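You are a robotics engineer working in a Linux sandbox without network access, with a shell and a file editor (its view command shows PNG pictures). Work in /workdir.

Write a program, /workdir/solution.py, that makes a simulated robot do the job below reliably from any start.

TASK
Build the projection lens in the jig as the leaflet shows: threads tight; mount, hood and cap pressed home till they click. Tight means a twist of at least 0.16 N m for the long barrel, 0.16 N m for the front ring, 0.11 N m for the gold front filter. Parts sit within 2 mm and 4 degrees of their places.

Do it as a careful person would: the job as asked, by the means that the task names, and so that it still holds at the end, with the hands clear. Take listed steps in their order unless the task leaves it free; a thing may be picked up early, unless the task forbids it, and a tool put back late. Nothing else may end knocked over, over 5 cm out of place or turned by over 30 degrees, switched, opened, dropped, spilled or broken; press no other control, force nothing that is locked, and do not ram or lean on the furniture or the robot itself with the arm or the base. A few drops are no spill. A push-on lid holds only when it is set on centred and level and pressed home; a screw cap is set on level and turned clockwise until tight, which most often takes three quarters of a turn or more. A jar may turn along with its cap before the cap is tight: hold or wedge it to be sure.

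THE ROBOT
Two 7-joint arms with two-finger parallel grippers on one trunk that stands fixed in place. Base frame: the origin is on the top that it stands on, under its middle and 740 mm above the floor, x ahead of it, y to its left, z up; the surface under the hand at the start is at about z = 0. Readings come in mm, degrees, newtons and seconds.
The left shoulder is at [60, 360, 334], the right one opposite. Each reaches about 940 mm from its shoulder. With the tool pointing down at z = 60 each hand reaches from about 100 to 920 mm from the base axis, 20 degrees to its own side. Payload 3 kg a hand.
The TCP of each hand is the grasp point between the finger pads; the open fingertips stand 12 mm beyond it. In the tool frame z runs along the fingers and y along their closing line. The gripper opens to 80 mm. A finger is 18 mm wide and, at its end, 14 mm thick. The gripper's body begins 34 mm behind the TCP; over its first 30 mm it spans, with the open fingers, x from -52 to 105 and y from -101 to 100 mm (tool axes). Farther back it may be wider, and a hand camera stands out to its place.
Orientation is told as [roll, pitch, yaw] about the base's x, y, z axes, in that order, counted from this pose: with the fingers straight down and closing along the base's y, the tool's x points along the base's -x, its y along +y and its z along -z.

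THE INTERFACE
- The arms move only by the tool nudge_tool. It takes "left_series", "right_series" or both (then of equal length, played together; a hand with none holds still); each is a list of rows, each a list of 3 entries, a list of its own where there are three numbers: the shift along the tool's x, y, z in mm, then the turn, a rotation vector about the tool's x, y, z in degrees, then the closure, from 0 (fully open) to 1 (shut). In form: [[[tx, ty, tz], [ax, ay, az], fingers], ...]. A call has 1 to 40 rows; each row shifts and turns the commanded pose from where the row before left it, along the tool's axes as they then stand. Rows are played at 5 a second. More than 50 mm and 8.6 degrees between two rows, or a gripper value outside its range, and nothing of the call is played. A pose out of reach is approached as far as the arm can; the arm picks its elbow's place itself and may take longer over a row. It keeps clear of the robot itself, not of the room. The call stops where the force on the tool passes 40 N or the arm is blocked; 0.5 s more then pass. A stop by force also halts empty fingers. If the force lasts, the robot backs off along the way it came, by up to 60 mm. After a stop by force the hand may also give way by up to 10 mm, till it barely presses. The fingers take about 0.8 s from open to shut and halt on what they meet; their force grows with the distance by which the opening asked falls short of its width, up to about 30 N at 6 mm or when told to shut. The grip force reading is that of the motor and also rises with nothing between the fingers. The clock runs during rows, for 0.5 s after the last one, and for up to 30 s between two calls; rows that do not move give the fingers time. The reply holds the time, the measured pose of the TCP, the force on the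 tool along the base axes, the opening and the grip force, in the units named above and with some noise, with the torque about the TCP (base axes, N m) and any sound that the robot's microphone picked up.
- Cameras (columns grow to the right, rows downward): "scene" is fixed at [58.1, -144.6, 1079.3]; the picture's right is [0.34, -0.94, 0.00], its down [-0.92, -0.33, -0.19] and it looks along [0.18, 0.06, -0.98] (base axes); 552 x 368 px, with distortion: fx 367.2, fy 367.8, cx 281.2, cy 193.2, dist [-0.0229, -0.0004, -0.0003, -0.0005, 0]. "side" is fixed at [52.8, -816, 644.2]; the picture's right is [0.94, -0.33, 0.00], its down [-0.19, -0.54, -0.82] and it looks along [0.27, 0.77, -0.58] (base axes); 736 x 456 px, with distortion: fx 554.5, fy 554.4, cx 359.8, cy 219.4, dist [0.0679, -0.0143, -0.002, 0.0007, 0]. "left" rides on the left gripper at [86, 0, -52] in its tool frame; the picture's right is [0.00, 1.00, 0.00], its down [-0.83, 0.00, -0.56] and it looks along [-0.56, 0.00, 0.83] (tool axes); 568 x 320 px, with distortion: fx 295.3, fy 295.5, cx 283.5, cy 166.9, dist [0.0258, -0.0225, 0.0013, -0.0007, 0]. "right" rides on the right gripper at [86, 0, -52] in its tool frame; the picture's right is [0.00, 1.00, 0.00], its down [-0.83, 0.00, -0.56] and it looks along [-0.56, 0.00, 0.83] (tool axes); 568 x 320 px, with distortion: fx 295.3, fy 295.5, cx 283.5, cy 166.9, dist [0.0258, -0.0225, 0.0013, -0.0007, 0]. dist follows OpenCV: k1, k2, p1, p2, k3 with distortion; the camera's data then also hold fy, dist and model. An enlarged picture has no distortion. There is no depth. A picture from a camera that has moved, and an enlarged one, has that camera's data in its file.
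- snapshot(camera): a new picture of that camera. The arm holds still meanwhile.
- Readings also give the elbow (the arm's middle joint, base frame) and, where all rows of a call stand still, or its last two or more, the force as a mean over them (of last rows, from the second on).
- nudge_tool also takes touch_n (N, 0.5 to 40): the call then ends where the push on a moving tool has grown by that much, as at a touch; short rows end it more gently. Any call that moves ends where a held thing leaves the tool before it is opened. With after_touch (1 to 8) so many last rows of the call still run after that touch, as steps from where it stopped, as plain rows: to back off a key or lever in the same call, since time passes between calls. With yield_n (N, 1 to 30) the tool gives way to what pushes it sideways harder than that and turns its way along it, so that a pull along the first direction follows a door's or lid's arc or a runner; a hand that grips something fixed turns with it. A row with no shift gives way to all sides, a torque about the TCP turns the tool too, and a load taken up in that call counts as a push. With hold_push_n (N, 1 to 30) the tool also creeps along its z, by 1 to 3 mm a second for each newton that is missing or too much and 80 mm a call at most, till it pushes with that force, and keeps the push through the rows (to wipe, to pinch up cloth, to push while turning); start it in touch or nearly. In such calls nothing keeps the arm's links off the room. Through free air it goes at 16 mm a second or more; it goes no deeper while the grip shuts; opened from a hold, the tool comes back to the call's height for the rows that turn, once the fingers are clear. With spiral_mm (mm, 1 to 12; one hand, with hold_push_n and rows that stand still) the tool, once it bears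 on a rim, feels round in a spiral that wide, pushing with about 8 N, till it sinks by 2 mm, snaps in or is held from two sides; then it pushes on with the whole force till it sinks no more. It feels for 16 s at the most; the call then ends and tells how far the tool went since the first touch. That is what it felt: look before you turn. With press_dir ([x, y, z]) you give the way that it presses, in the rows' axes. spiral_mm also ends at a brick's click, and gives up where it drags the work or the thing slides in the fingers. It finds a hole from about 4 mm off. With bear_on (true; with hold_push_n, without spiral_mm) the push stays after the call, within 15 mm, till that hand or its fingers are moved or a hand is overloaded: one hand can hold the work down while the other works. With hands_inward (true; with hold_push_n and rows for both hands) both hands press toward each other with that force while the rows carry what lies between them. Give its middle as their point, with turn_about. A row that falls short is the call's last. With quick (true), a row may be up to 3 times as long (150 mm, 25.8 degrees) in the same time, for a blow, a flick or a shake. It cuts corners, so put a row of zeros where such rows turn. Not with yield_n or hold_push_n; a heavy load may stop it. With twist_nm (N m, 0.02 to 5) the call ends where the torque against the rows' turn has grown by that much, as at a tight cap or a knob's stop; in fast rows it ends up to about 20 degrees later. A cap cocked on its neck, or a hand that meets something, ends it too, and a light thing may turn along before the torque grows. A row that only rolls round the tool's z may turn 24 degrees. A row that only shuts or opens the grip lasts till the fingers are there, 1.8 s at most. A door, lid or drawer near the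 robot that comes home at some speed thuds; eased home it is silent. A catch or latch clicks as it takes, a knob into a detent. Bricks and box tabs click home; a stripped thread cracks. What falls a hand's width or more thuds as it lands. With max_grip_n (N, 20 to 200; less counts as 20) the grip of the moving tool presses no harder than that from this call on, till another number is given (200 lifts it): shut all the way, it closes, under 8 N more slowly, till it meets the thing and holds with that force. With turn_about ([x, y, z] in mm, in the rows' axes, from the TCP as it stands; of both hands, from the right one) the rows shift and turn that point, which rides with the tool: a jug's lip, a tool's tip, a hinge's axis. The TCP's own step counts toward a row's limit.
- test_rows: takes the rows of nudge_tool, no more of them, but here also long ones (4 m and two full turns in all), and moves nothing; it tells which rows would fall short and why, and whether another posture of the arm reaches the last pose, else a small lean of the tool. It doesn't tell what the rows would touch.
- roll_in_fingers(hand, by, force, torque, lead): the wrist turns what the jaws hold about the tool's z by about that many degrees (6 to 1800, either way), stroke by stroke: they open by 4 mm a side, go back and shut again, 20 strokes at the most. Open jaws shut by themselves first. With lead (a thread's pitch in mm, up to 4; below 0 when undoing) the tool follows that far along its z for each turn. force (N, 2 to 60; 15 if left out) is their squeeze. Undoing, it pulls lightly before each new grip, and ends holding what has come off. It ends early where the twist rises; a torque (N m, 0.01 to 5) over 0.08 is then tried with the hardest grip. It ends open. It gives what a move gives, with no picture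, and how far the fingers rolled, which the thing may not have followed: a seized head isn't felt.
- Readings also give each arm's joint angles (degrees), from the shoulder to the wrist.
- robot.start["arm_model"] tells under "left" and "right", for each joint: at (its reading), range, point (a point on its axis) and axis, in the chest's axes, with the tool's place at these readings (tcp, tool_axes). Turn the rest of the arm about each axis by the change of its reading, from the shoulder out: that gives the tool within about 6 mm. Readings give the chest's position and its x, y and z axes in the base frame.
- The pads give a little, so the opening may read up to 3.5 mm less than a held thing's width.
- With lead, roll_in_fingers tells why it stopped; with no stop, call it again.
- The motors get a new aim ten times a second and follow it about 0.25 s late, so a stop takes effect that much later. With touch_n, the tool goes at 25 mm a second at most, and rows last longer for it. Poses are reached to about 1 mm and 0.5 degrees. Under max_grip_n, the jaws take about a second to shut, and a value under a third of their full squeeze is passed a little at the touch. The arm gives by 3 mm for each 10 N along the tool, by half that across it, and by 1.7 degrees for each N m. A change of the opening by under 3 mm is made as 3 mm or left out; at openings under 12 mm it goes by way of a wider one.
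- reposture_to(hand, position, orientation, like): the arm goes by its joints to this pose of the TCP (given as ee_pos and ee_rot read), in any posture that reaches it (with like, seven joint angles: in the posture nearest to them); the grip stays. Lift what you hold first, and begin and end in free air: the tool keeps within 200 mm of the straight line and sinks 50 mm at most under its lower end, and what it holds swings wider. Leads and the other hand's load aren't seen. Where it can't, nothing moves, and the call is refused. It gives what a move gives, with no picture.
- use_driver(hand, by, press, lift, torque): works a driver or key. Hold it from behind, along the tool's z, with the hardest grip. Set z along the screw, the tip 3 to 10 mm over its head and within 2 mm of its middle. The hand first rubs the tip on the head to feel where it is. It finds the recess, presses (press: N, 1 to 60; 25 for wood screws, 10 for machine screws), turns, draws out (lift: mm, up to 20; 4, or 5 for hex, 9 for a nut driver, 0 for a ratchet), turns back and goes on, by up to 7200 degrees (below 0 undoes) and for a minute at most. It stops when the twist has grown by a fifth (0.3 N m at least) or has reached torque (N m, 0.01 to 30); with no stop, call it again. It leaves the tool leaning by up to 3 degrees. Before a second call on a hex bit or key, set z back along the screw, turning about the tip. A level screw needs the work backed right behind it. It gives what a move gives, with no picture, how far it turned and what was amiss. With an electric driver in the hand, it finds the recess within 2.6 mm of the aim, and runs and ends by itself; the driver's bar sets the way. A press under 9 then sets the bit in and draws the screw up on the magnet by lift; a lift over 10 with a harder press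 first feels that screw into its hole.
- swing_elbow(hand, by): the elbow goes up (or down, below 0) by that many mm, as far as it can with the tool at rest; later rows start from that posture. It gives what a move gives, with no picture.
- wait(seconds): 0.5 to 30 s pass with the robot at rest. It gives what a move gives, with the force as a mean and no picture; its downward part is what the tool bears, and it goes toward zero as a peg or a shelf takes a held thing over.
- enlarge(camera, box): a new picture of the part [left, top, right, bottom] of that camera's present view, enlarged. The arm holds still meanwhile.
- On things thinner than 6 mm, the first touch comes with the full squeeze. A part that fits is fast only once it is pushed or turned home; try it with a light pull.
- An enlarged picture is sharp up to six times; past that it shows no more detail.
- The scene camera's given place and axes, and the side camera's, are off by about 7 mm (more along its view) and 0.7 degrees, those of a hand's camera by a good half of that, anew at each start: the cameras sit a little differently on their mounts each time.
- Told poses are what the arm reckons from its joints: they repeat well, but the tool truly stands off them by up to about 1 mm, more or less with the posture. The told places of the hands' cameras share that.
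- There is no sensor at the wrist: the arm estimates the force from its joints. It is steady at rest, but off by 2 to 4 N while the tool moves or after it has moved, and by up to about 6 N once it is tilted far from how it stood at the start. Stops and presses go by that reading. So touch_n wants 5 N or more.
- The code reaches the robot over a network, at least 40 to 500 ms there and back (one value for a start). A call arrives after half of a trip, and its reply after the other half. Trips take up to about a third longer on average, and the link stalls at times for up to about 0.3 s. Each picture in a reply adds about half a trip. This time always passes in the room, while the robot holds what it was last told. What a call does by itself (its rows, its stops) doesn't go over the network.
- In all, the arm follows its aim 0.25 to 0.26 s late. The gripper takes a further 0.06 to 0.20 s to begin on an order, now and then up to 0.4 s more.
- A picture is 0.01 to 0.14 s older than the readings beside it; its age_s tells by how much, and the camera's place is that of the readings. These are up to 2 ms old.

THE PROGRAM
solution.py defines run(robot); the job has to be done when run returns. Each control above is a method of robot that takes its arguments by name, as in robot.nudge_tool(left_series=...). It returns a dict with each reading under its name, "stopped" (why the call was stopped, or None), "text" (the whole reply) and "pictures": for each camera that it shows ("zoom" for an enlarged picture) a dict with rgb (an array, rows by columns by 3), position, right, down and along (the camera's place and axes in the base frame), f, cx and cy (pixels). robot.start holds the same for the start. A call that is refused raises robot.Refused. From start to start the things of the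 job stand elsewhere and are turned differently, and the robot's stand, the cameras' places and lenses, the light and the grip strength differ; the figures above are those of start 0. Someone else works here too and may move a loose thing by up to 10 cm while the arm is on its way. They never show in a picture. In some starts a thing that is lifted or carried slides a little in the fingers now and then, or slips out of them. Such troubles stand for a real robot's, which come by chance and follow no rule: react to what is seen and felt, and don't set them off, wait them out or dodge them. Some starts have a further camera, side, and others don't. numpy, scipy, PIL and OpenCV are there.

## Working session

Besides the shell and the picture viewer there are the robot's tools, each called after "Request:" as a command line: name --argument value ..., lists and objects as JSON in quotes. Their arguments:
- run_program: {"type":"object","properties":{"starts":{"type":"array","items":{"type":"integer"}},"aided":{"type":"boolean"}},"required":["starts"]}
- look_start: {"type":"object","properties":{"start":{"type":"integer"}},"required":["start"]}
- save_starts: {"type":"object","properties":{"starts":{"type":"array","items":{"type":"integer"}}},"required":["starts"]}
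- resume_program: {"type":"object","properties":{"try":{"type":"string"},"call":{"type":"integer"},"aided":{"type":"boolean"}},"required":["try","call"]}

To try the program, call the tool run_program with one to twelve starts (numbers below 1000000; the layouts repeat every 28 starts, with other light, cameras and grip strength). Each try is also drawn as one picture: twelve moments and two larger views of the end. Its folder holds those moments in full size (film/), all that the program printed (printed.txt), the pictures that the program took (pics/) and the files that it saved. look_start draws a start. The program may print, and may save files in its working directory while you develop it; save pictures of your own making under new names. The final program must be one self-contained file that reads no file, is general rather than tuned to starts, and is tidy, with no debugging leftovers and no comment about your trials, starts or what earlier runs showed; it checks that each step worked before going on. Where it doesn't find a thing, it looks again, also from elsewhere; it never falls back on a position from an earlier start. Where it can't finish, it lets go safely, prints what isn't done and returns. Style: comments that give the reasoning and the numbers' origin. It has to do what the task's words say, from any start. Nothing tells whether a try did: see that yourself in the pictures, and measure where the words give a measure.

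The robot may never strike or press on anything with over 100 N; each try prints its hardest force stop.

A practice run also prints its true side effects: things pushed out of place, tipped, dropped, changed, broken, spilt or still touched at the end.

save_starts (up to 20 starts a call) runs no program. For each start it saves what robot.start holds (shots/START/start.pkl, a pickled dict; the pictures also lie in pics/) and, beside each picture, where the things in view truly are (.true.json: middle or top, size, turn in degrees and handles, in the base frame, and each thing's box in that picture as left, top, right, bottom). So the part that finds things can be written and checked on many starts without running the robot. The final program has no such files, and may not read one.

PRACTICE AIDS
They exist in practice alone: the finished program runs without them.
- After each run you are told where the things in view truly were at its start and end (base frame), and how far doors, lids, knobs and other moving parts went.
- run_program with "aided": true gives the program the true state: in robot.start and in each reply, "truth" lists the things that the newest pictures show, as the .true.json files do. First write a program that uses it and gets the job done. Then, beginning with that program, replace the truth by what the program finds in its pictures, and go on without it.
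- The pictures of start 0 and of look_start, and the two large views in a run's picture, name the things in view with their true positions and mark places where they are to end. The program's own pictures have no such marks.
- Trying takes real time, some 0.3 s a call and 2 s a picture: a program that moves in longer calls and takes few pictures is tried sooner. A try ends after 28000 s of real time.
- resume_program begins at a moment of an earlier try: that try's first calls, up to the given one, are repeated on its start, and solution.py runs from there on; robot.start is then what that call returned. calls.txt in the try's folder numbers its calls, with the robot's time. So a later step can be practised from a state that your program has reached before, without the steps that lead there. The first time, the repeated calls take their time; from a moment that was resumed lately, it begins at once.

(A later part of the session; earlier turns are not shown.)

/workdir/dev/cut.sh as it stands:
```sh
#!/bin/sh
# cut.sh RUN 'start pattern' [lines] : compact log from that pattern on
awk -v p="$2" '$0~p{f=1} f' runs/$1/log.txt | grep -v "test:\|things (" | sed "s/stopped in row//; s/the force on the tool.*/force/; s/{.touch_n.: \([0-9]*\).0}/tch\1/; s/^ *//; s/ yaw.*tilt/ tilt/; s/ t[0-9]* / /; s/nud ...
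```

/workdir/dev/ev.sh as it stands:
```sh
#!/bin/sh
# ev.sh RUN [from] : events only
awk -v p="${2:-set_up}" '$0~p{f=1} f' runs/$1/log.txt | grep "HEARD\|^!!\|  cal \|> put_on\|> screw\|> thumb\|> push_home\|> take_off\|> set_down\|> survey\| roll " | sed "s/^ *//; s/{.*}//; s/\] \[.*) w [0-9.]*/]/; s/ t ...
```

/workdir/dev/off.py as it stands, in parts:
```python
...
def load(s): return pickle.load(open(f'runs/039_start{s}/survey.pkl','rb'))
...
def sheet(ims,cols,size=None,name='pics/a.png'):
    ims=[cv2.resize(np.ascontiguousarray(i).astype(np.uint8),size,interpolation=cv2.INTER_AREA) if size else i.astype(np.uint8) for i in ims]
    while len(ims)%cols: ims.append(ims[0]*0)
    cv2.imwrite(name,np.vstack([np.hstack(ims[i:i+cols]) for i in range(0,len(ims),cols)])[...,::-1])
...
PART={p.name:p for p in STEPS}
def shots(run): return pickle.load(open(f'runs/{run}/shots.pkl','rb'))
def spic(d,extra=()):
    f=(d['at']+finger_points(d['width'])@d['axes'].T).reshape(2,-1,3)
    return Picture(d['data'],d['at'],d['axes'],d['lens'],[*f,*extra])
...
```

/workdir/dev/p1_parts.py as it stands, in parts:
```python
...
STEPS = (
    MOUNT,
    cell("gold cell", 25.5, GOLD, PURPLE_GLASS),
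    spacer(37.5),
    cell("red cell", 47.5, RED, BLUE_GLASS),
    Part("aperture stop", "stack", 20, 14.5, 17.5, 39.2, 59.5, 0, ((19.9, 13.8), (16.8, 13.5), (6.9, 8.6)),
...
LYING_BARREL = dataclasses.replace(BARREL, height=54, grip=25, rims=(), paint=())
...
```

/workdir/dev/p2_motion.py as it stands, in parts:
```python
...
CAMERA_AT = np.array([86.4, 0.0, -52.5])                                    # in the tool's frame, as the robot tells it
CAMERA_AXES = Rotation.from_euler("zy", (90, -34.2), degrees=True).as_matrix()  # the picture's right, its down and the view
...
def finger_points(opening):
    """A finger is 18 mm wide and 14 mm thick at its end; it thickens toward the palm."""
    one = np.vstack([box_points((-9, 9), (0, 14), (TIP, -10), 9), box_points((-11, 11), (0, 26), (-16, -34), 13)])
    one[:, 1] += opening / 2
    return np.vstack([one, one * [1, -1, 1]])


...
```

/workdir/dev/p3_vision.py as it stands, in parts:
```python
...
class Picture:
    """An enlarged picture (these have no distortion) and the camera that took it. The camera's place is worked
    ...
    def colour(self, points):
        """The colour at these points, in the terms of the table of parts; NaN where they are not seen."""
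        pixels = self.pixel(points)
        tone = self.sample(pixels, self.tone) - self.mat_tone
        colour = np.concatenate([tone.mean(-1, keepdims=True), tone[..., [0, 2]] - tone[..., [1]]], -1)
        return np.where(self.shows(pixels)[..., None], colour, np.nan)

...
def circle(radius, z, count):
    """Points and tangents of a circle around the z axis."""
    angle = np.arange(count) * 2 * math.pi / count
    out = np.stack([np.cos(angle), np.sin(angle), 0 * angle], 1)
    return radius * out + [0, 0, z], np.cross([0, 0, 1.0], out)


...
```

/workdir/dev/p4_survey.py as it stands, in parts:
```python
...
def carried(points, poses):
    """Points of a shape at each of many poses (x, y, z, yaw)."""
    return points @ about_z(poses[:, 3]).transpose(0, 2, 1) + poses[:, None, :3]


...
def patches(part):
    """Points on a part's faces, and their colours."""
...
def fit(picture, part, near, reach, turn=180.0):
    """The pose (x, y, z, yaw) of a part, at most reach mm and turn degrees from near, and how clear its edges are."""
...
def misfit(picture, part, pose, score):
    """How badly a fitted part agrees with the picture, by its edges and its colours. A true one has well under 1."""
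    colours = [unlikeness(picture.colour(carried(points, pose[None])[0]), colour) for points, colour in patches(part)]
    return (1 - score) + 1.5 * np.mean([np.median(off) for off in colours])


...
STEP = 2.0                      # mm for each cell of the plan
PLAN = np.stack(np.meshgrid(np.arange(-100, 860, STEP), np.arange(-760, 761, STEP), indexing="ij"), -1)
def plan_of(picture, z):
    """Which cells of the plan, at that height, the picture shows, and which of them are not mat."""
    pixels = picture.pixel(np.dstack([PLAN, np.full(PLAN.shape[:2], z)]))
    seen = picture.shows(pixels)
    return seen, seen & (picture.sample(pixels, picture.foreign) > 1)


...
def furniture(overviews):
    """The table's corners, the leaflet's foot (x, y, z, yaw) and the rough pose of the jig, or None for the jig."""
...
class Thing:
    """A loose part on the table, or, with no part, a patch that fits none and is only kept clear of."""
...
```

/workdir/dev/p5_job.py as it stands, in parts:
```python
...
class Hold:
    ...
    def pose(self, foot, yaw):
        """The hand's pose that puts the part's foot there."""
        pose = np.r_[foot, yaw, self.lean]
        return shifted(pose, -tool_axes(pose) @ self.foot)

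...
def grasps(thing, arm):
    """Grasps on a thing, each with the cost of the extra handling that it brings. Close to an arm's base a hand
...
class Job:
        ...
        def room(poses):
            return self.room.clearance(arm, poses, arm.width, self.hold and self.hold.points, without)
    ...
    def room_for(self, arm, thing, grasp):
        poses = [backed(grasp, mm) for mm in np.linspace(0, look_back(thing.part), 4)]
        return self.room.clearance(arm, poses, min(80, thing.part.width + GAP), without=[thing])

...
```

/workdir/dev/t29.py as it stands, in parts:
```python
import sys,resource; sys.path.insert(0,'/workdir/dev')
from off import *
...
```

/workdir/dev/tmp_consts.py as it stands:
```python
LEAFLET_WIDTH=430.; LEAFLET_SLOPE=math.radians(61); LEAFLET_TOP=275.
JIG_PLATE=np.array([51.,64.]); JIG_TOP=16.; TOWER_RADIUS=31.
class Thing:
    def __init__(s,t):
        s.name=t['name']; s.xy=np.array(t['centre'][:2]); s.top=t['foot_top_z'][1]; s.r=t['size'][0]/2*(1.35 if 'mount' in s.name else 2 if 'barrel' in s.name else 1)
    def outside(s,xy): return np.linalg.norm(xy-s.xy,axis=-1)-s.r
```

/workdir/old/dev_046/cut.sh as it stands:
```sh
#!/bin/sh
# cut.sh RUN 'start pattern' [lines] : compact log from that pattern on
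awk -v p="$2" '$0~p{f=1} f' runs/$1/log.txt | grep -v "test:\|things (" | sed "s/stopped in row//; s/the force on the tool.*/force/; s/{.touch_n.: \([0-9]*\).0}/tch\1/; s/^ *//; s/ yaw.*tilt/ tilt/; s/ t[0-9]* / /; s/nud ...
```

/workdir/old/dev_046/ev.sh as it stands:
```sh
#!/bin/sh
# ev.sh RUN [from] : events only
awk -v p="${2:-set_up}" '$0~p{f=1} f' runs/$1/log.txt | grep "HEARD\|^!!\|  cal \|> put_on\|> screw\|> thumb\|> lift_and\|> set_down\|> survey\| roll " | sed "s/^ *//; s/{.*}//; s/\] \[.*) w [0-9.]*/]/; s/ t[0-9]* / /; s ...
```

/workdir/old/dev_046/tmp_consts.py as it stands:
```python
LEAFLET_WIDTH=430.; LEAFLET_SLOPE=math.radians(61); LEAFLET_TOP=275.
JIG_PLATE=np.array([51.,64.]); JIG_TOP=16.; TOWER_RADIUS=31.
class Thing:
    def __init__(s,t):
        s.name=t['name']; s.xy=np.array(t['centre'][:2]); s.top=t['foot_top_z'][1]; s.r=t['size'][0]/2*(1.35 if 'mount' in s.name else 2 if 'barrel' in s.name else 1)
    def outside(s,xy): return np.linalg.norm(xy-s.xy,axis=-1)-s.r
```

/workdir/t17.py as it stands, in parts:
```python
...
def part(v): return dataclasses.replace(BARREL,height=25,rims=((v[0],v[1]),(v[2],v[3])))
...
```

```bash
cd /workdir; sort -k2 -n /tmp/mem.log | tail -1; for s in 148 151 152 155 159 160 161 162 163 164 165 140; do echo "== $s $(dev/ev.sh 053_start$s | grep -c .) pops $(grep -c 'HEARD.*pop' runs/053_start$s/log.txt) setdowns $(grep -c '> set_down' runs/053_start$s/log.txt) tests $(grep -c 'test:' runs/053_start$s/log.txt) thumbs $(grep -c '> thumb' runs/053_start$s/log.txt)"; done; dev/cut.sh 053_start165 'put_on orange' 60 170 | grep -v "nudg"
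```

```text
13:41:30 2452
== 148 18 pops 2 setdowns 3 tests 1140 thumbs 0
== 151 13 pops 4 setdowns 2 tests 184 thumbs 0
== 152 17 pops 1 setdowns 2 tests 0 thumbs 0
== 155 17 pops 1 setdowns 4 tests 917 thumbs 0
== 159 17 pops 0 setdowns 1 tests 1 thumbs 0
== 160 18 pops 1 setdowns 3 tests 0 thumbs 0
== 161 20 pops 4 setdowns 3 tests 3 thumbs 0
== 162 18 pops 4 setdowns 4 tests 820 thumbs 0
== 163 18 pops 4 setdowns 4 tests 273 thumbs 1
== 164 18 pops 1 setdowns 6 tests 516 thumbs 0
== 165 18 pops 5 setdowns 4 tests 256 thumbs 8
== 140 17 pops 3 setdowns 3 tests 538 thumbs 0
> put_on orange trim ring
> take <orange trim ring [142.1 -59.6 0.0 0.0]>
> approach <orange trim ring [142.1 -59.6 0.0 0.0]>
#763 r 16 [142.1 -59.8 51.7] [0.1 0.2 120.0] F [-0.9 -0.2 1.1] T (-0.09 0.00 0.28) w 69.70 
< approach (R [142.1 -59.6 14.0 120.0 0.0])
truth orange trim ring (145.00 -59.00 6.00) (0.00 11.00) tilt 0 rel [0.6 -3.0 45.7]
fit orange trim ring [145.0 -59.2 -0.1 0.0] 0.84 misfit 0.69
#765 r 2 [145.1 -59.5 39.4] [0.1 0.2 120.0] F [-0.1 -1.6 0.9] T (0.11 0.04 0.30) w 69.70 
#766 r 11 tch10 [144.7 -59.8 35.1] [0.1 0.2 120.0] F [-0.7 -1.9 1.1] T (0.08 0.01 0.19) w 69.70 
#767 r 2 [144.7 -59.8 35.1] [0.1 0.2 120.0] F [-0.7 -1.9 1.1] T (0.09 0.02 0.19) w 0.00 
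#768 r 2 [144.7 -59.8 35.1] [0.1 0.2 120.0] F [-0.6 -1.9 1.1] T (0.09 0.01 0.20) w 69.20 
#769 r 3 [144.7 -59.6 72.0] [0.1 0.2 120.0] F [0.5 0.3 -0.5] T (-0.20 0.12 0.17) w 69.20 
!! take the jaws closed to 0.0 mm which is not the orange trim ring
!! put_on the jaws closed to 0.0 mm which is not the orange trim ring
> survey
#771 r 23 [502.0 -480.4 347.5] [0.3 0.1 -0.1] F [-1.1 -0.2 0.9] T (0.06 -0.09 0.10) w 69.20 
#772 r 5 [539.5 -328.8 330.0] [-0.1 20.0 0.4] F [-0.7 -1.7 0.9] T (0.17 0.16 0.09) w 69.20 
#776 r 5 [419.5 -400.1 329.4] [-0.1 35.8 -0.1] F [-0.2 1.1 0.2] T (-0.30 0.07 0.31) w 69.20 
#782 r 9 [299.5 -139.4 329.5] [-0.4 40.0 -0.4] F [0.0 0.4 0.2] T (-0.20 0.15 0.18) w 69.20 
#787 r 6 [469.7 -39.2 329.1] [-0.2 25.1 -0.2] F [-0.4 -1.2 0.1] T (-0.04 0.13 0.09) w 69.20 
#793 r 15 [499.7 -480.5 349.4] [0.0 0.0 0.1] F [0.5 -1.7 -0.3] T (0.01 0.25 0.25) w 69.20 
#795 l 4 [499.6 480.1 349.1] [-0.1 0.1 -0.1] F [-2.6 -0.9 -0.3] T (0.09 -0.08 0.03) w 68.70 
#796 l 5 [539.8 329.5 329.6] [-0.1 19.9 0.1] F [-2.8 -1.4 0.6] T (0.11 -0.14 -0.32) w 68.70 
#798 l 5 [419.9 400.7 330.2] [0.0 36.0 0.0] F [-4.4 -1.7 -1.0] T (-0.02 -0.09 -0.39) w 68.70 
#800 l 9 [299.8 140.4 330.1] [-0.2 40.0 -0.4] F [-4.7 0.8 -1.5] T (0.07 0.17 -0.38) w 68.70 
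#803 l 6 [470.7 40.3 329.8] [-0.2 25.0 -0.3] F [-3.5 -1.2 -2.1] T (0.04 0.06 -0.07) w 68.70 
#808 l 15 [499.0 480.5 351.3] [0.1 0.2 0.1] F [-2.0 -1.3 -0.4] T (0.15 -0.04 -0.04) w 68.70 
#809 l 8 [599.9 249.6 330.2] [-0.1 14.8 -0.1] F [-3.5 0.5 0.4] T (-0.13 -0.08 -0.41) w 68.70 
#811 l 8 [539.8 500.1 329.6] [0.1 22.1 0.2] F [-3.2 -1.9 0.8] T (0.02 -0.14 -0.15) w 68.70 
#813 l 8 [299.7 519.9 330.1] [0.1 41.5 0.1] F [-5.1 -1.0 -1.5] T (0.02 -0.05 -0.47) w 68.70 
#815 l 13 [299.5 60.1 329.4] [0.3 44.9 0.1] F [-4.5 0.5 -1.8] T (-0.22 0.22 -0.08) w 68.70 
#821 l 18 [499.7 480.7 349.0] [-0.2 0.1 0.0] F [-2.1 -3.3 1.0] T (0.27 -0.21 0.01) w 68.70 
#823 r 4 [499.9 -480.2 349.3] [0.0 0.0 0.1] F [-1.2 -0.8 1.1] T (0.10 0.03 0.08) w 69.20 
#824 r 8 [600.6 -249.4 329.9] [0.1 15.0 0.0] F [0.2 -0.6 -0.5] T (-0.12 0.20 0.12) w 69.20 
#828 r 8 [539.8 -499.9 329.7] [0.2 21.8 0.1] F [-0.9 1.6 -0.4] T (-0.22 0.11 0.30) w 69.20 
#832 r 8 [300.8 -520.1 330.1] [-0.2 42.1 -0.1] F [0.2 -0.9 0.7] T (-0.02 0.19 0.23) w 69.20 
#837 r 13 [299.9 -60.0 330.6] [0.0 44.9 0.2] F [-1.3 2.4 0.6] T (-0.24 -0.02 0.32) w 69.20 
> put_on orange trim ring
!! put_on the orange trim ring is not to be seen
> survey
#843 r 18 [500.1 -480.6 349.8] [-0.2 0.3 0.2] F [-1.8 0.2 -0.2] T (-0.08 -0.06 0.22) w 69.20 
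#844 r 5 [540.6 -330.6 330.6] [0.2 19.9 -0.1] F [-0.2 0.3 0.4] T (-0.10 0.12 0.31) w 69.20 
#848 r 5 [419.8 -400.9 329.5] [0.2 36.0 -0.1] F [-1.2 0.6 0.1] T (-0.12 -0.01 0.33) w 69.20 
#854 r 9 [299.9 -140.7 330.5] [-0.2 39.9 0.1] F [-1.4 0.1 -1.2] T (-0.20 0.10 0.15) w 69.20 
#859 r 6 [469.4 -40.1 329.4] [0.0 25.0 0.1] F [0.2 0.1 1.3] T (-0.06 0.12 0.18) w 69.20 
#864 r 15 [499.7 -480.9 349.7] [0.0 0.2 0.1] F [-0.9 1.3 1.8] T (-0.13 -0.05 0.25) w 69.20 
#866 l 4 [499.6 480.8 348.7] [-0.2 0.1 0.0] F [-2.2 -2.5 -0.8] T (0.39 -0.05 -0.02) w 68.70 
#867 l 5 [540.3 329.3 330.4] [0.2 19.9 0.2] F [-4.0 1.7 0.2] T (-0.04 -0.14 -0.09) w 68.70 
#869 l 5 [420.7 400.3 330.0] [0.2 35.9 0.3] F [-3.2 -0.8 -1.7] T (0.01 -0.01 -0.22) w 68.70 
#871 l 9 [299.9 139.9 329.5] [0.3 39.8 0.2] F [-5.3 1.0 -2.0] T (-0.14 -0.01 -0.10) w 68.70 
#874 l 6 [470.0 39.7 329.7] [-0.1 25.1 -0.3] F [-3.2 -2.2 -0.4] T (0.04 -0.07 -0.13) w 68.70 
> put_on orange trim ring
> take <orange trim ring [142.0 -59.1 0.0 0.0]>
> approach <orange trim ring [142.0 -59.1 0.0 0.0]>
#879 l 15 [499.7 480.1 349.7] [-0.1 -0.1 -0.2] F [0.0 -0.7 1.4] T (0.15 0.08 0.17) w 68.70 
#881 r 24 [141.8 -59.0 51.5] [0.2 0.1 14.9] F [-1.0 0.3 1.8] T (-0.11 0.05 0.10) w 69.20 
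< approach (R [142.0 -59.1 14.0 15.0 0.0])
truth orange trim ring (145.00 -59.00 6.00) (0.00 11.00) tilt 0 rel [-3.2 -1.0 45.5]
fit orange trim ring [145.9 -59.2 -0.1 0.0] 0.85 misfit 0.59
#883 r 2 [145.5 -59.3 39.1] [0.2 0.1 14.8] F [-1.2 0.4 1.1] T (-0.21 -0.05 0.25) w 69.20 
```

```bash
cd /workdir; grep -n "^ *#76[3-6] " runs/053_start165/log.txt | cut -c1-220; grep -B3 "^ *#763 " runs/053_start165/log.txt | cut -c1-200; sed -n '762,767p' runs/053_start165/calls.txt | cut -c1-400; grep "^ *#88[3-6] " runs/053_start165/log.txt | cut -c1-200; dev/ev.sh 053_start165 | tail -4 | cut -c1-900
```

```text
749:     #763 t1010 r nudg 16  [142.1, -59.8, 51.7] [0.1, 0.2, 120.0] F [-0.9, -0.2, 1.1] T (-0.09, 0.00, 0.28) w 69.70    
753:     #765 t1012 r nudg 2  [145.1, -59.5, 39.4] [0.1, 0.2, 120.0] F [-0.1, -1.6, 0.9] T (0.11, 0.04, 0.30) w 69.70    
754:     #766 t1015 r nudg 11 {'touch_n': 10.0} [144.7, -59.8, 35.1] [0.1, 0.2, 120.0] F [-0.7, -1.9, 1.1] T (0.08, 0.01, 0.19) w 69.70    
> put_on orange trim ring
> take <orange trim ring [142.1, -59.6, 0.0, 0.0]>
> approach <orange trim ring [142.1, -59.6, 0.0, 0.0]>
     #763 t1010 r nudg 16  [142.1, -59.8, 51.7] [0.1, 0.2, 120.0] F [-0.9, -0.2, 1.1] T (-0.09, 0.00, 0.28) w 69.70    
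762 1004.8 s test_rows
763 1009.5 s nudge_tool
764 1009.9 s enlarge
765 1011.9 s nudge_tool
766 1015.3 s nudge_tool
767 1017.1 s nudge_tool
     #883 t1165 r nudg 2  [145.5, -59.3, 39.1] [0.2, 0.1, 14.8] F [-1.2, 0.4, 1.1] T (-0.21, -0.05, 0.25) w 69.20    
     #884 t1168 r nudg 11 {'touch_n': 10.0} [145.7, -59.4, 34.5] [0.2, 0.1, 14.8] F [-1.0, -0.8, 1.6] T (0.03, -0.03, 0.24) w 69.20    
     #885 t1170 r nudg 2  [145.7, -59.4, 34.4] [0.2, 0.1, 15.2] F [-1.5, 0.4, 1.3] T (-0.03, -0.08, 0.29) w 0.00    
     #886 t1172 r nudg 2  [145.7, -59.4, 34.4] [0.2, 0.1, 15.2] F [-1.5, 0.3, 1.3] T (-0.01, -0.06, 0.30) w 69.20    
orange trim ring|!! take the jaws closed to 0.0 mm which is not the orange trim ring|!! put_on the jaws closed to 0.0 mm which is not the orange trim ring|> survey
orange trim ring|!! put_on the orange trim ring is not to be seen|> survey
orange trim ring
focus ring|#1031 r [390.1 -19.7 92.4] pop|LP|TH|LP|TH|LP|TH|LP|TH|LP|TH|LP|TH|LP|TH|LP|TH|!! fasten a catch does not click|
```

```bash
cd /workdir; cat runs/053_start152/pics/006_zoom.json | cut -c1-400; ls runs/053_start152/pics | sed -n 9,30p | tr '\n' ' '; ls shots/3/pics; python3 -c "
import json; d=json.load(open('shots/3/pics/000_scene.true.json')); print(d if isinstance(d,dict) and len(str(d))<600 else str(d)[:700])"; grep -A3 "approach <orange" runs/053_start165/log.txt | grep "< approach"; grep "< approach" runs/053_start165/log.txt | tail -5
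```

```text
{"position": [476.5, 329.9, 408.9], "right": [-0.0024, 1.0, 0.0024], "down": [0.9697, 0.0018, 0.2443], "along": [0.2443, 0.0029, -0.9697], "f": 293.7, "cx": 282.7, "cy": 167.0, "age_s": 0.021}
006_zoom.json 006_zoom.png 008_zoom.json 008_zoom.png 011_zoom.json 011_zoom.png 013_zoom.json 013_zoom.png 018_zoom.json 018_zoom.png 020_zoom.json 020_zoom.png 023_zoom.json 023_zoom.png 025_zoom.json 025_zoom.png 029_zoom.json 029_zoom.png 032_zoom.json 032_zoom.png 036_zoom.json 036_zoom.png 000_left.json
000_left.png
000_left.true.json
000_right.json
000_right.png
000_right.true.json
000_scene.json
000_scene.png
000_scene.true.json
000_side.json
000_side.png
000_side.true.json
{'time_s': 0.0, 'things': [{'name': 'gold lens cell', 'centre': [291.0, 167.0, 8.0], 'size': [40.0, 40.0, 16.0], 'yaw': 32.0, 'tilt': 0, 'foot_top_z': [0.0, 17.0], 'box': [213, 240, 228, 255]}, {'name': 'spacer ring', 'centre': [400.0, 173.0, 7.0], 'size': [40.0, 40.0, 14.0], 'yaw': 25.0, 'tilt': 0, 'foot_top_z': [0.0, 15.0], 'box': [204, 205, 218, 219]}, {'name': 'red lens cell', 'centre': [254.0, 7.0, 8.0], 'size': [40.0, 40.0, 16.0], 'yaw': 144.0, 'tilt': 0, 'foot_top_z': [0.0, 17.0], 'box': [273, 238, 287, 253]}, {'name': 'aperture stop', 'centre': [257.0, 266.0, 7.0], 'size': [40.0, 40.0, 14.0], 'yaw': 164.0, 'tilt': 0, 'foot_top_z': [0.0, 15.0], 'box': [180, 261, 195, 276]}, {'name': '
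  < approach (R, [142.1, -59.6, 14.0, 120.0, 0.0])
  < approach (R, [142.0, -59.1, 14.0, 15.0, 0.0])
  < approach (R, [142.0, -59.3, 14.0, 120.0, 0.0])
  < approach (R, [399.0, -342.0, 14.9, -0.0, 0.0])
  < approach (R, [142.1, -59.6, 14.0, 120.0, 0.0])
  < approach (R, [142.0, -59.1, 14.0, 15.0, 0.0])
  < approach (R, [142.0, -59.3, 14.0, 120.0, 0.0])
  < approach (R, [498.4, -401.0, 38.0, 45.0, 0.0])
```

```bash
cd /workdir; cat > dev/t30.py <<'E'
# furniture + true start things for each run -> dev/layouts.pkl
import sys; sys.path.insert(0,'/workdir/dev')
from off import *
from PIL import Image
def pic_file(f):
    j=json.load(open(f)); j['rgb']=np.array(Image.open(f.replace('.json','.png')).convert('RGB'))
    axes=np.array([j['right'],j['down'],j['along']]).T@CAMERA_AXES.T; at=np.array(j['position'])-axes@CAMERA_AT
    return Picture(j,at,axes,np.zeros(6),(at+finger_points(80)@axes.T).reshape(2,-1,3))
out={}
for run in sorted(glob.glob('runs/04[0-6]*')+glob.glob('runs/05[23]*')):
    s=int(run.split('start')[1])
    if s%28 in out: continue
    fs=sorted(glob.glob(run+'/pics/0*_zoom.json'))[:8]
    if len(fs)<8: continue
    table,leaf,jig=furniture([pic_file(f) for f in fs])
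    things={}
    for cam in ('scene','side','left','right'):
        f=f'shots/{s%28}/pics/000_{cam}.true.json'
        if os.path.exists(f):
            for t in json.load(open(f))['things']: things[(t['name'],tuple(t['centre']))]=t
    out[s%28]=(table,leaf,jig,list(things.values()))
    print(s%28,table.ravel(),leaf,jig,len(things))
pickle.dump(out,open('dev/layouts.pkl','wb'))
E
python3 dev/t30.py
```

```text
26 [ -28. -636.  718.  594.] [498.   74.    0.    1.5] [341. -18.   0.   0.] 16
27 [ -28. -540.  776.  696.] [572.  76.   0.   0.] [392.  86.   0.   0.] 16
0 [ -28. -628.  774.  598.] [558.  -52.    0.   -2.5] [387. -14.   0.   0.] 16
1 [ -28. -640.  776.  590.] [572. -30.   0.   0.] [392. -26.   0.   0.] 16
2 [ -30. -632.  782.  602.] [572. -20.   0.   0.] [397. -19.   0.  -3.] 16
3 [ -30. -630.  770.  592.] [560.  -26.    0.    0.5] [389. -18.   0.   0.] 16
4 [ -24. -630.  770.  586.] [568.  -24.    0.    0.5] [388. -23.   0.   0.] 16
5 [ -26. -732.  770.  496.] [ 568. -110.    0.   -1.] [ 390. -119.    0.   -3.] 16
6 [ -28. -726.  766.  492.] [ 566.  -124.     0.    -0.5] [ 387. -119.    0.    0.] 16
7 [ -26. -634.  772.  596.] [568.  -20.    0.   -0.5] [389. -17.   0.   0.] 16
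9 [ -28. -642.  726.  596.] [516.   -2.    0.    1.5] [338. -18.   0.   0.] 16
10 [ -28.   -720.69  772.    498.  ] [ 570. -116.    0.   -1.] [ 388. -118.    0.    0.] 16
11 [ -30. -630.  726.  588.] [522.  -18.    0.   -0.5] [344. -15.   0.   0.] 16
12 [ -28. -726.  772.  492.] [538. -96.   0.   1.] [ 384. -118.    0.    0.] 16
13 [ -28. -730.  720.  496.] [ 504. -146.    0.   -2.] [ 336. -130.    0.    0.] 16
14 [ -26. -638.  780.  598.] [576. -22.   0.  -1.] [393. -19.   0.   0.] 16
15 [ -28. -640.  724.  600.] [518. -12.   0.  -1.] [340. -26.   0.   0.] 16
16 [ -26. -546.  774.  698.] [572.   74.    0.    0.5] [392.  74.   0.   0.] 16
17 [ -28. -696.  728.  550.] [ 488. -100.    0.   -4.] [340. -70.   0.   0.] 16
18 [ -28. -738.  778.  492.] [ 574.  -126.     0.    -0.5] [ 396. -121.    0.    0.] 16
8 [ -24. -584.  726.  650.] [520.  26.   0.   1.] [344.  25.   0.   0.] 16
19 [ -28. -630.  772.  590.] [568.  -22.    0.    0.5] [392. -20.   0.   0.] 16
20 [ -26. -634.  772.  594.] [572.  -22.    0.   -0.5] [392. -26.   0.   0.] 16
21 [ -26. -742.  772.  498.] [ 568. -122.    0.    0.] [ 392. -122.    0.    0.] 16
22 [ -28. -636.  768.  592.] [558.  -2.   0.   1.] [383. -20.   0.   3.] 16
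23 [ -28. -738.  772.  498.] [ 568. -118.    0.    0.] [ 393. -118.    0.    0.] 16
24 [ -26. -588.  722.  642.] [518.   24.    0.    0.5] [335.  29.   0.   0.] 16
25 [ -28. -642.  772.  590.] [568.   30.    0.   -0.5] [389. -18.   0.   0.] 16
```

```bash
cd /workdir; cat > dev/t31.py <<'E'
import sys; sys.path.insert(0,'/workdir/dev')
from off import *
from PIL import Image
exec(open('dev/t30.py').read().split('out={}')[0].split('import Image')[1])
ims=[]
for run in sys.argv[1:]:
    fs=sorted(glob.glob(f'runs/{run}/pics/0*_zoom.json'))[:8]; P=[pic_file(f) for f in fs]
    table,leaf,jig=furniture(P)
    seen, solid = np.sum([plan_of(p, 0.0) for p in P], 0)
    share = np.where(seen > 0, solid / np.maximum(seen, 1), 0.5)
    im=cv2.cvtColor((share*255).astype(np.uint8),cv2.COLOR_GRAY2RGB)
    for q in carried(np.linspace(-1,1,30)[:,None]*[0,210,0],leaf[None])[0]:
        c=((q[:2]-PLAN[0,0])/STEP).astype(int); cv2.circle(im,(int(c[1]),int(c[0])),1,(255,0,0),-1)
    ims+= [im[200:460,150:613][::-1,::-1], P[3].rgb]
sheet(ims,2,(568,320))
E
python3 dev/t31.py 053_start152 052_start129 053_start165
```

```text
(no output)
```

View /workdir/pics/a.png

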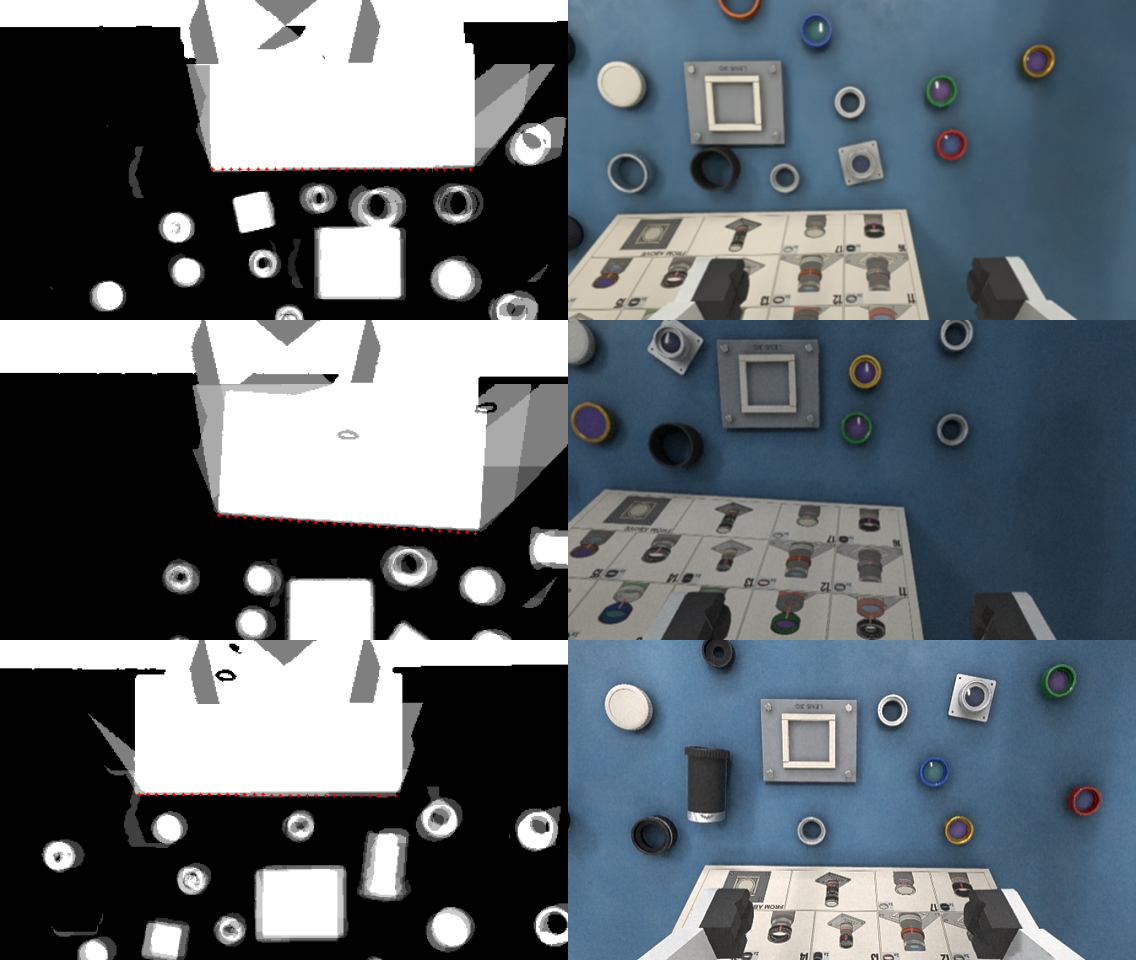

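```bash
cd /workdir; cat > dev/t32.py <<'E'
import sys,copy; sys.path.insert(0,'/workdir/dev')
from off import *
exec(open('dev/p5_job.py').read())
L=pickle.load(open('dev/layouts.pkl','rb'))
NAMES={'gold lens cell':'gold cell','red lens cell':'red cell','green lens cell':'green cell','blue lens cell':'blue cell','ribbed focus ring':'focus ring','square lens mount':'square mount','white lens cap':'white cap'}
st=pickle.load(open('shots/0/start.pkl','rb'))
class R: start=st
def make(k):
    job=Job(R()); table,leaf,jig,things=L[k]
    job.room.table,job.room.leaflet,job.room.jig=table,leaf,np.r_[np.round(jig[:2]/10)*10,0,0]
    for a in job.arms: a.jig=job.room.jig
    for t in things:
        n=NAMES.get(t['name'],t['name']); part=LYING_BARREL if n=='long barrel' else PART[n]
        job.room.things.append(Thing(part,np.r_[t['centre'][:2],0,t['yaw']]))
    return job
if __name__=='__main__':
  for k in sorted(L):
    job=make(k); room=job.room; out=[]
    for th in room.things:
        turn=max(i for i,s in enumerate(STEPS) if s.name==th.part.name)
        later=copy.copy(room); later.tower=max([0]+[s.seat+s.height for s in STEPS[:turn]])
        later.things=[t for t in room.things if t.part.name in [s.name for s in STEPS[turn:]]]
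        def best(r):
            job.room=r; v=[job.room_for(a,th,g) for a in job.arms for c,g in grasps(th,a)]; job.room=room
            return max(v),sum(x>2 for x in v)
        b=best(later)
        if b[0]<12: out.append(f'{th.part.name} {th.pose[:2]} later {b[0]:.1f}/{b[1]} now %.1f/%d'%best(room))
    print(k,out)
E
python3 dev/t32.py
```

```text
0 []
1 []
2 ['orange trim ring [516. -76.] later 10.8/6 now 13.4/30']
3 ['blue cell [504.  30.] later 7.5/4 now 16.9/36']
4 ['focus ring [507. -30.] later 10.5/8 now 38.4/120']
5 ['focus ring [ 503. -149.] later 6.0/12 now 49.5/144']
6 []
7 []
8 []
9 ['blue cell [450. -93.] later 7.4/6 now 16.9/28']
10 ['orange trim ring [ 496. -162.] later 8.7/2 now 30.6/70']
11 ['orange trim ring [452. -43.] later 2.7/2 now 27.5/66']
12 ['spacer ring [493. -56.] later 9.6/8 now 13.7/28', 'lens hood [ 478. -151.] later 0.3/0 now 24.2/50']
13 []
14 []
15 ['orange trim ring [435. -23.] later 2.8/4 now 27.8/52']
16 ['aperture ring [499.  83.] later 5.5/2 now 21.0/58']
17 []
18 ['lens hood [ 502. -124.] later -0.4/0 now 16.5/58']
19 ['lens hood [507.  -7.] later 4.7/2 now 34.8/56']
20 ['lens hood [513. -29.] later 10.9/4 now 25.8/52']
21 ['lens hood [ 501. -149.] later 2.3/2 now 15.0/27']
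22 ['blue cell [496. -68.] later 9.7/8 now 13.2/44']
23 ['spacer ring [ 515. -166.] later 6.7/2 now 7.4/6']
24 ['blue cell [460. -96.] later 11.1/7 now 11.1/15']
25 ['spacer ring [515. -18.] later 7.3/10 now 16.9/36']
26 ['aperture stop [450.  -6.] later 2.6/6 now 13.8/40']
27 ['gold cell [518.   2.] later 11.1/28 now 11.1/28']
```

```bash
cd /workdir; for r in 053_start164 052_start130; do awk '/put_on square/{f=1} f' runs/$r/log.txt | grep -v "test:" | head -36 | grep -v "nudg [2-9] *\[" | sed "s/^ *//; s/, / /g; s/stopped in row.*/STOP/; s/ T (.*) w/ w/" | cut -c1-150; grep "  cal" runs/$r/log.txt; done
```

```text
> put_on square mount
> take <square mount [317.3 247.2 0.0 13.6]>
> approach <square mount [317.3 247.2 0.0 13.6]>
#147 t139 r nudg 15  [499.9 -480.3 350.2] [-0.1 0.1 0.1] F [0.8 0.7 -2.5] w 80.00    
#149 t144 l nudg 16  [317.3 247.2 60.8] [0.1 0.1 -74.9] F [0.4 0.2 -0.8] w 55.00    
< approach (L [317.3 247.2 19.0 -75.0 0.0])
truth square lens mount (318.00 248.00 10.00) (0.00 20.00) yaw 14.00 tilt 0 rel [0.5 0.8 50.8]
fit square mount [318.3 247.3 -0.1 13.5] 0.70 misfit 0.48
#152 t149 l nudg 12 {'touch_n': 10.0} [318.7 246.9 19.2] [0.0 0.1 -74.9] F [0.9 1.1 2.3] w 55.00    
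hold [0.5 -0.0 19.2] 88.46 0
truth square lens mount (318.00 248.00 40.00) (30.00 50.00) yaw 14.00 tilt 0 rel [0.9 -0.1 9.1]
> lower square mount
#157 t157 l nudg 20  [338.7 29.5 52.8] [0.1 -0.1 -177.0] F [1.3 1.2 -0.7] w 39.00    
truth square lens mount (339.00 30.00 43.00) (33.00 54.00) yaw -94.00 tilt 0 rel [0.3 -0.5 9.8]
#160 t160 l nudg 11 {'touch_n': 5.0} [339.2 29.8 34.0] [-0.1 0.0 -178.4] F [0.7 0.1 0.9] w 39.00   STOP
#162 t162 l nudg 7 {'touch_n': 5.0} [339.4 29.7 34.3] [-0.1 -0.1 -179.2] F [0.0 -1.1 0.0] w 39.00   STOP
#165 t166 l nudg 10 {'touch_n': 5.0} [339.1 28.9 33.9] [0.5 0.0 -178.2] F [1.8 -0.5 0.0] w 39.00   STOP
#168 t169 l nudg 9 {'touch_n': 5.0} [339.8 31.6 34.6] [-0.1 0.3 -177.8] F [0.7 1.5 1.4] w 39.00   STOP
#171 t173 l nudg 10 {'touch_n': 5.0} [338.6 30.2 34.1] [0.1 0.1 -178.4] F [2.1 0.5 0.0] w 39.00   STOP
#174 t177 l nudg 10 {'touch_n': 5.0} [341.4 29.5 34.3] [-0.1 0.3 -179.2] F [1.1 -0.2 0.3] w 39.00   STOP
!! lower the square mount catches 3.9 mm above its place
!! put_on the square mount catches 3.9 mm above its place
  cal (3.04, 0.04, 2.80, -0.09, -0.32, -0.47) [339.8, 30.1, -0.2, 0.1]
  cal (0.51, 5.00, -0.45, 0.11, 0.02, 0.06) [339.7, 29.8, -0.1, -0.3]
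> put_on square mount
> take <square mount [502.5 -30.4 0.0 -17.9]>
> approach <square mount [502.5 -30.4 0.0 -17.9]>
#138 t162 r nudg 10  [502.4 -29.9 59.8] [-0.1 0.2 -0.1] F [0.4 1.1 0.7] w 55.00    
< approach (R [502.5 -30.4 19.0 0.0 0.0])
truth square lens mount (504.00 -30.00 10.00) (0.00 20.00) yaw -107.00 tilt 0 rel [-1.8 -0.0 49.8]
fit square mount [504.4 -29.7 -0.3 -18.1] 0.74 misfit 0.43
#141 t168 r nudg 12 {'touch_n': 10.0} [504.9 -30.3 19.3] [0.2 -0.4 -0.1] F [1.1 -0.4 2.5] w 55.00    
hold [0.5 0.0 19.6] -18.12 0
truth square lens mount (504.00 -31.00 39.00) (29.00 49.00) yaw -108.00 tilt 0 rel [0.1 -0.7 9.5]
> lower square mount
truth square lens mount (391.00 -120.00 43.00) (33.00 54.00) yaw -83.00 tilt 1 rel [0.1 -0.0 9.4]
#149 t180 r nudg 11 {'touch_n': 5.0} [390.7 -119.9 33.4] [-0.1 0.0 17.0] F [1.4 -0.1 1.4] w 38.90   STOP
#151 t182 r nudg 6 {'touch_n': 5.0} [390.8 -119.8 33.1] [-0.1 0.0 16.6] F [1.6 0.7 1.4] w 38.90   STOP
#154 t187 r nudg 9 {'touch_n': 5.0} [390.2 -120.8 33.5] [0.2 0.4 18.6] F [0.8 -0.7 -0.2] w 38.90   STOP
#157 t192 r nudg 9 {'touch_n': 5.0} [390.7 -119.5 33.7] [0.0 -0.2 18.2] F [1.2 -0.9 0.7] w 38.90   STOP
#160 t197 r nudg 9 {'touch_n': 5.0} [389.5 -119.8 33.9] [-0.1 0.2 18.5] F [0.8 -0.7 1.9] w 38.90   STOP
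#163 t202 r nudg 9 {'touch_n': 5.0} [391.6 -119.4 33.8] [-0.3 -0.1 17.2] F [-0.1 0.6 -0.2] w 38.90   STOP
!! lower the square mount catches 3.2 mm above its place
!! put_on the square mount catches 3.2 mm above its place
> set_down
  cal (-1.23, -4.96, 1.41, 0.52, 0.21, 0.04) [389.9, -119.8, -0.3, -0.3]
  cal (4.60, 3.91, 7.01, 0.40, 0.07, 0.05) [390.2, -120.1, 0.1, -0.1]
```

```bash
cd /workdir; cat > dev/t33.py <<'E'
import sys,collections; sys.path.insert(0,'/workdir/dev')
from off import *
import warnings; warnings.simplefilter('ignore')
NAMES={'gold lens cell':'gold cell','red lens cell':'red cell','green lens cell':'green cell','blue lens cell':'blue cell','ribbed focus ring':'focus ring','square lens mount':'square mount','white lens cap':'white cap'}
C=collections.defaultdict(list); M=collections.defaultdict(list)
for run in sorted(glob.glob('runs/05[23]*')):
    if not os.path.exists(run+'/shots.pkl'): continue
    for s in shots(run[5:]):
        if s['tag'] not in('take','survey') or s['around'] is None or not s['truth']: continue
        t=min(s['truth'],key=lambda t:np.linalg.norm(np.array(t['centre'][:2])-s['around'][:2]))
        if np.linalg.norm(np.array(t['centre'][:2])-s['around'][:2])>10 or t['tilt']>5: continue
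        part=PART[NAMES.get(t['name'],t['name'])]; p=spic(s)
        pose,sc=fit(p,part,np.r_[t['centre'][:2],0,t['yaw']],4,4)
        M[part.name,s['tag']].append((misfit(p,part,pose,sc),sc))
        C[part.name,s['tag']].append([np.nanmedian(p.colour(carried(pts,pose[None])[0]),0) for pts,c in patches(part)])
for k in sorted(M):
    m=np.array(M[k]); print(k[0][:14].ljust(14),k[1][:4],len(m),'misfit',np.percentile(m[:,0],[50,100]).round(2),'minsc %.2f'%m[:,1].min(),*[(np.nanmedian(np.array(C[k])[:,i],0)-PART[k[0]].paint[i][2]).round(2) for i in range(len(PART[k[0]].paint))])
E
python3 dev/t33.py
```

```text
aperture ring  surv 22 misfit [0.23 0.46] minsc 0.88 [ 0.08 -0.01  0.01] [ 0.1  -0.02  0.  ]
aperture ring  take 26 misfit [0.3  0.51] minsc 0.86 [-0.05 -0.01 -0.  ] [ 0.09 -0.02  0.01]
aperture stop  surv 12 misfit [0.39 0.47] minsc 0.69 [ 0.07 -0.    0.01] [-0.14  0.01  0.01]
aperture stop  take 21 misfit [0.45 0.59] minsc 0.77 [ 0.02 -0.01  0.  ] [-0.22  0.    0.01]
blue cell      surv 19 misfit [0.39 0.5 ] minsc 0.70 [ 0.01 -0.    0.  ] [-0.02  0.02  0.  ]
blue cell      take 22 misfit [0.69 0.87] minsc 0.70 [ 0.04  0.08 -0.04] [-0.07 -0.01  0.01]
focus ring     surv 23 misfit [0.58 1.6 ] minsc 0.55 [-0.01  0.01 -0.  ] [-0.46  0.05 -0.03]
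focus ring     take 19 misfit [0.8  0.94] minsc 0.76 [-0.08  0.01 -0.  ] [-0.47  0.15 -0.07]
front ring     surv 53 misfit [0.42 0.58] minsc 0.64 [-0.01  0.    0.  ] [-0.19  0.01 -0.  ]
front ring     take 22 misfit [0.54 0.72] minsc 0.71 [-0.09 -0.    0.01] [-0.28  0.01 -0.  ]
gold cell      surv 12 misfit [0.34 0.52] minsc 0.79 [-0.01 -0.01  0.02] [ 0.02 -0.01  0.03]
gold cell      take 19 misfit [0.4  0.52] minsc 0.81 [ 0.05 -0.   -0.  ] [-0.04 -0.02 -0.03]
gold front fil surv 54 misfit [0.35 1.14] minsc 0.84 [ 0.08 -0.02  0.  ] [-0.06 -0.03  0.04]
gold front fil take 20 misfit [0.41 1.15] minsc 0.83 [-0.04 -0.   -0.01] [-0.01 -0.05 -0.08]
green cell     surv 12 misfit [0.53 1.04] minsc 0.75 [-0.    0.04  0.01] [-0.02  0.04 -0.04]
green cell     take 22 misfit [0.71 1.05] minsc 0.74 [0.04 0.09 0.07] [-0.01  0.01 -0.06]
lens hood      surv 57 misfit [0.47 0.59] minsc 0.70 [0.06 0.01 0.01] [ 0.3   0.01 -0.01]
lens hood      take 19 misfit [0.47 0.64] minsc 0.73 [-0.09 -0.01  0.02] [ 0.03 -0.01 -0.01]
long barrel    take 21 misfit [0.2  0.34] minsc 0.84 [-0.06  0.01 -0.  ]
orange trim ri surv 35 misfit [0.47 1.06] minsc 0.84 [-0.01 -0.   -0.01] [ 0.24 -0.    0.01]
orange trim ri take 26 misfit [0.54 0.85] minsc 0.82 [ 0.01 -0.01  0.05] [ 0.21 -0.02  0.01]
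red cell       surv 11 misfit [0.48 0.58] minsc 0.79 [-0.01  0.11 -0.02] [0.06 0.01 0.  ]
red cell       take 20 misfit [0.6  1.04] minsc 0.78 [ 0.02 -0.    0.  ] [-0.03  0.04  0.01]
spacer ring    surv 33 misfit [0.3  0.43] minsc 0.76 [ 0.01 -0.    0.  ] [-0.04 -0.   -0.  ]
spacer ring    take 45 misfit [0.42 0.78] minsc 0.75 [ 0.06 -0.01 -0.  ] [-0.35  0.   -0.01]
square mount   take 22 misfit [0.48 0.65] minsc 0.66 [ 0.01 -0.01 -0.01] [ 0.02  0.01 -0.03] [-0.12 -0.02  0.01]
white cap      surv 64 misfit [0.38 0.54] minsc 0.63 [-0.02 -0.    0.01] [-0.02 -0.    0.  ]
white cap      take 20 misfit [0.44 0.51] minsc 0.60 [-0.03  0.   -0.  ] [-0.01  0.   -0.  ]
```

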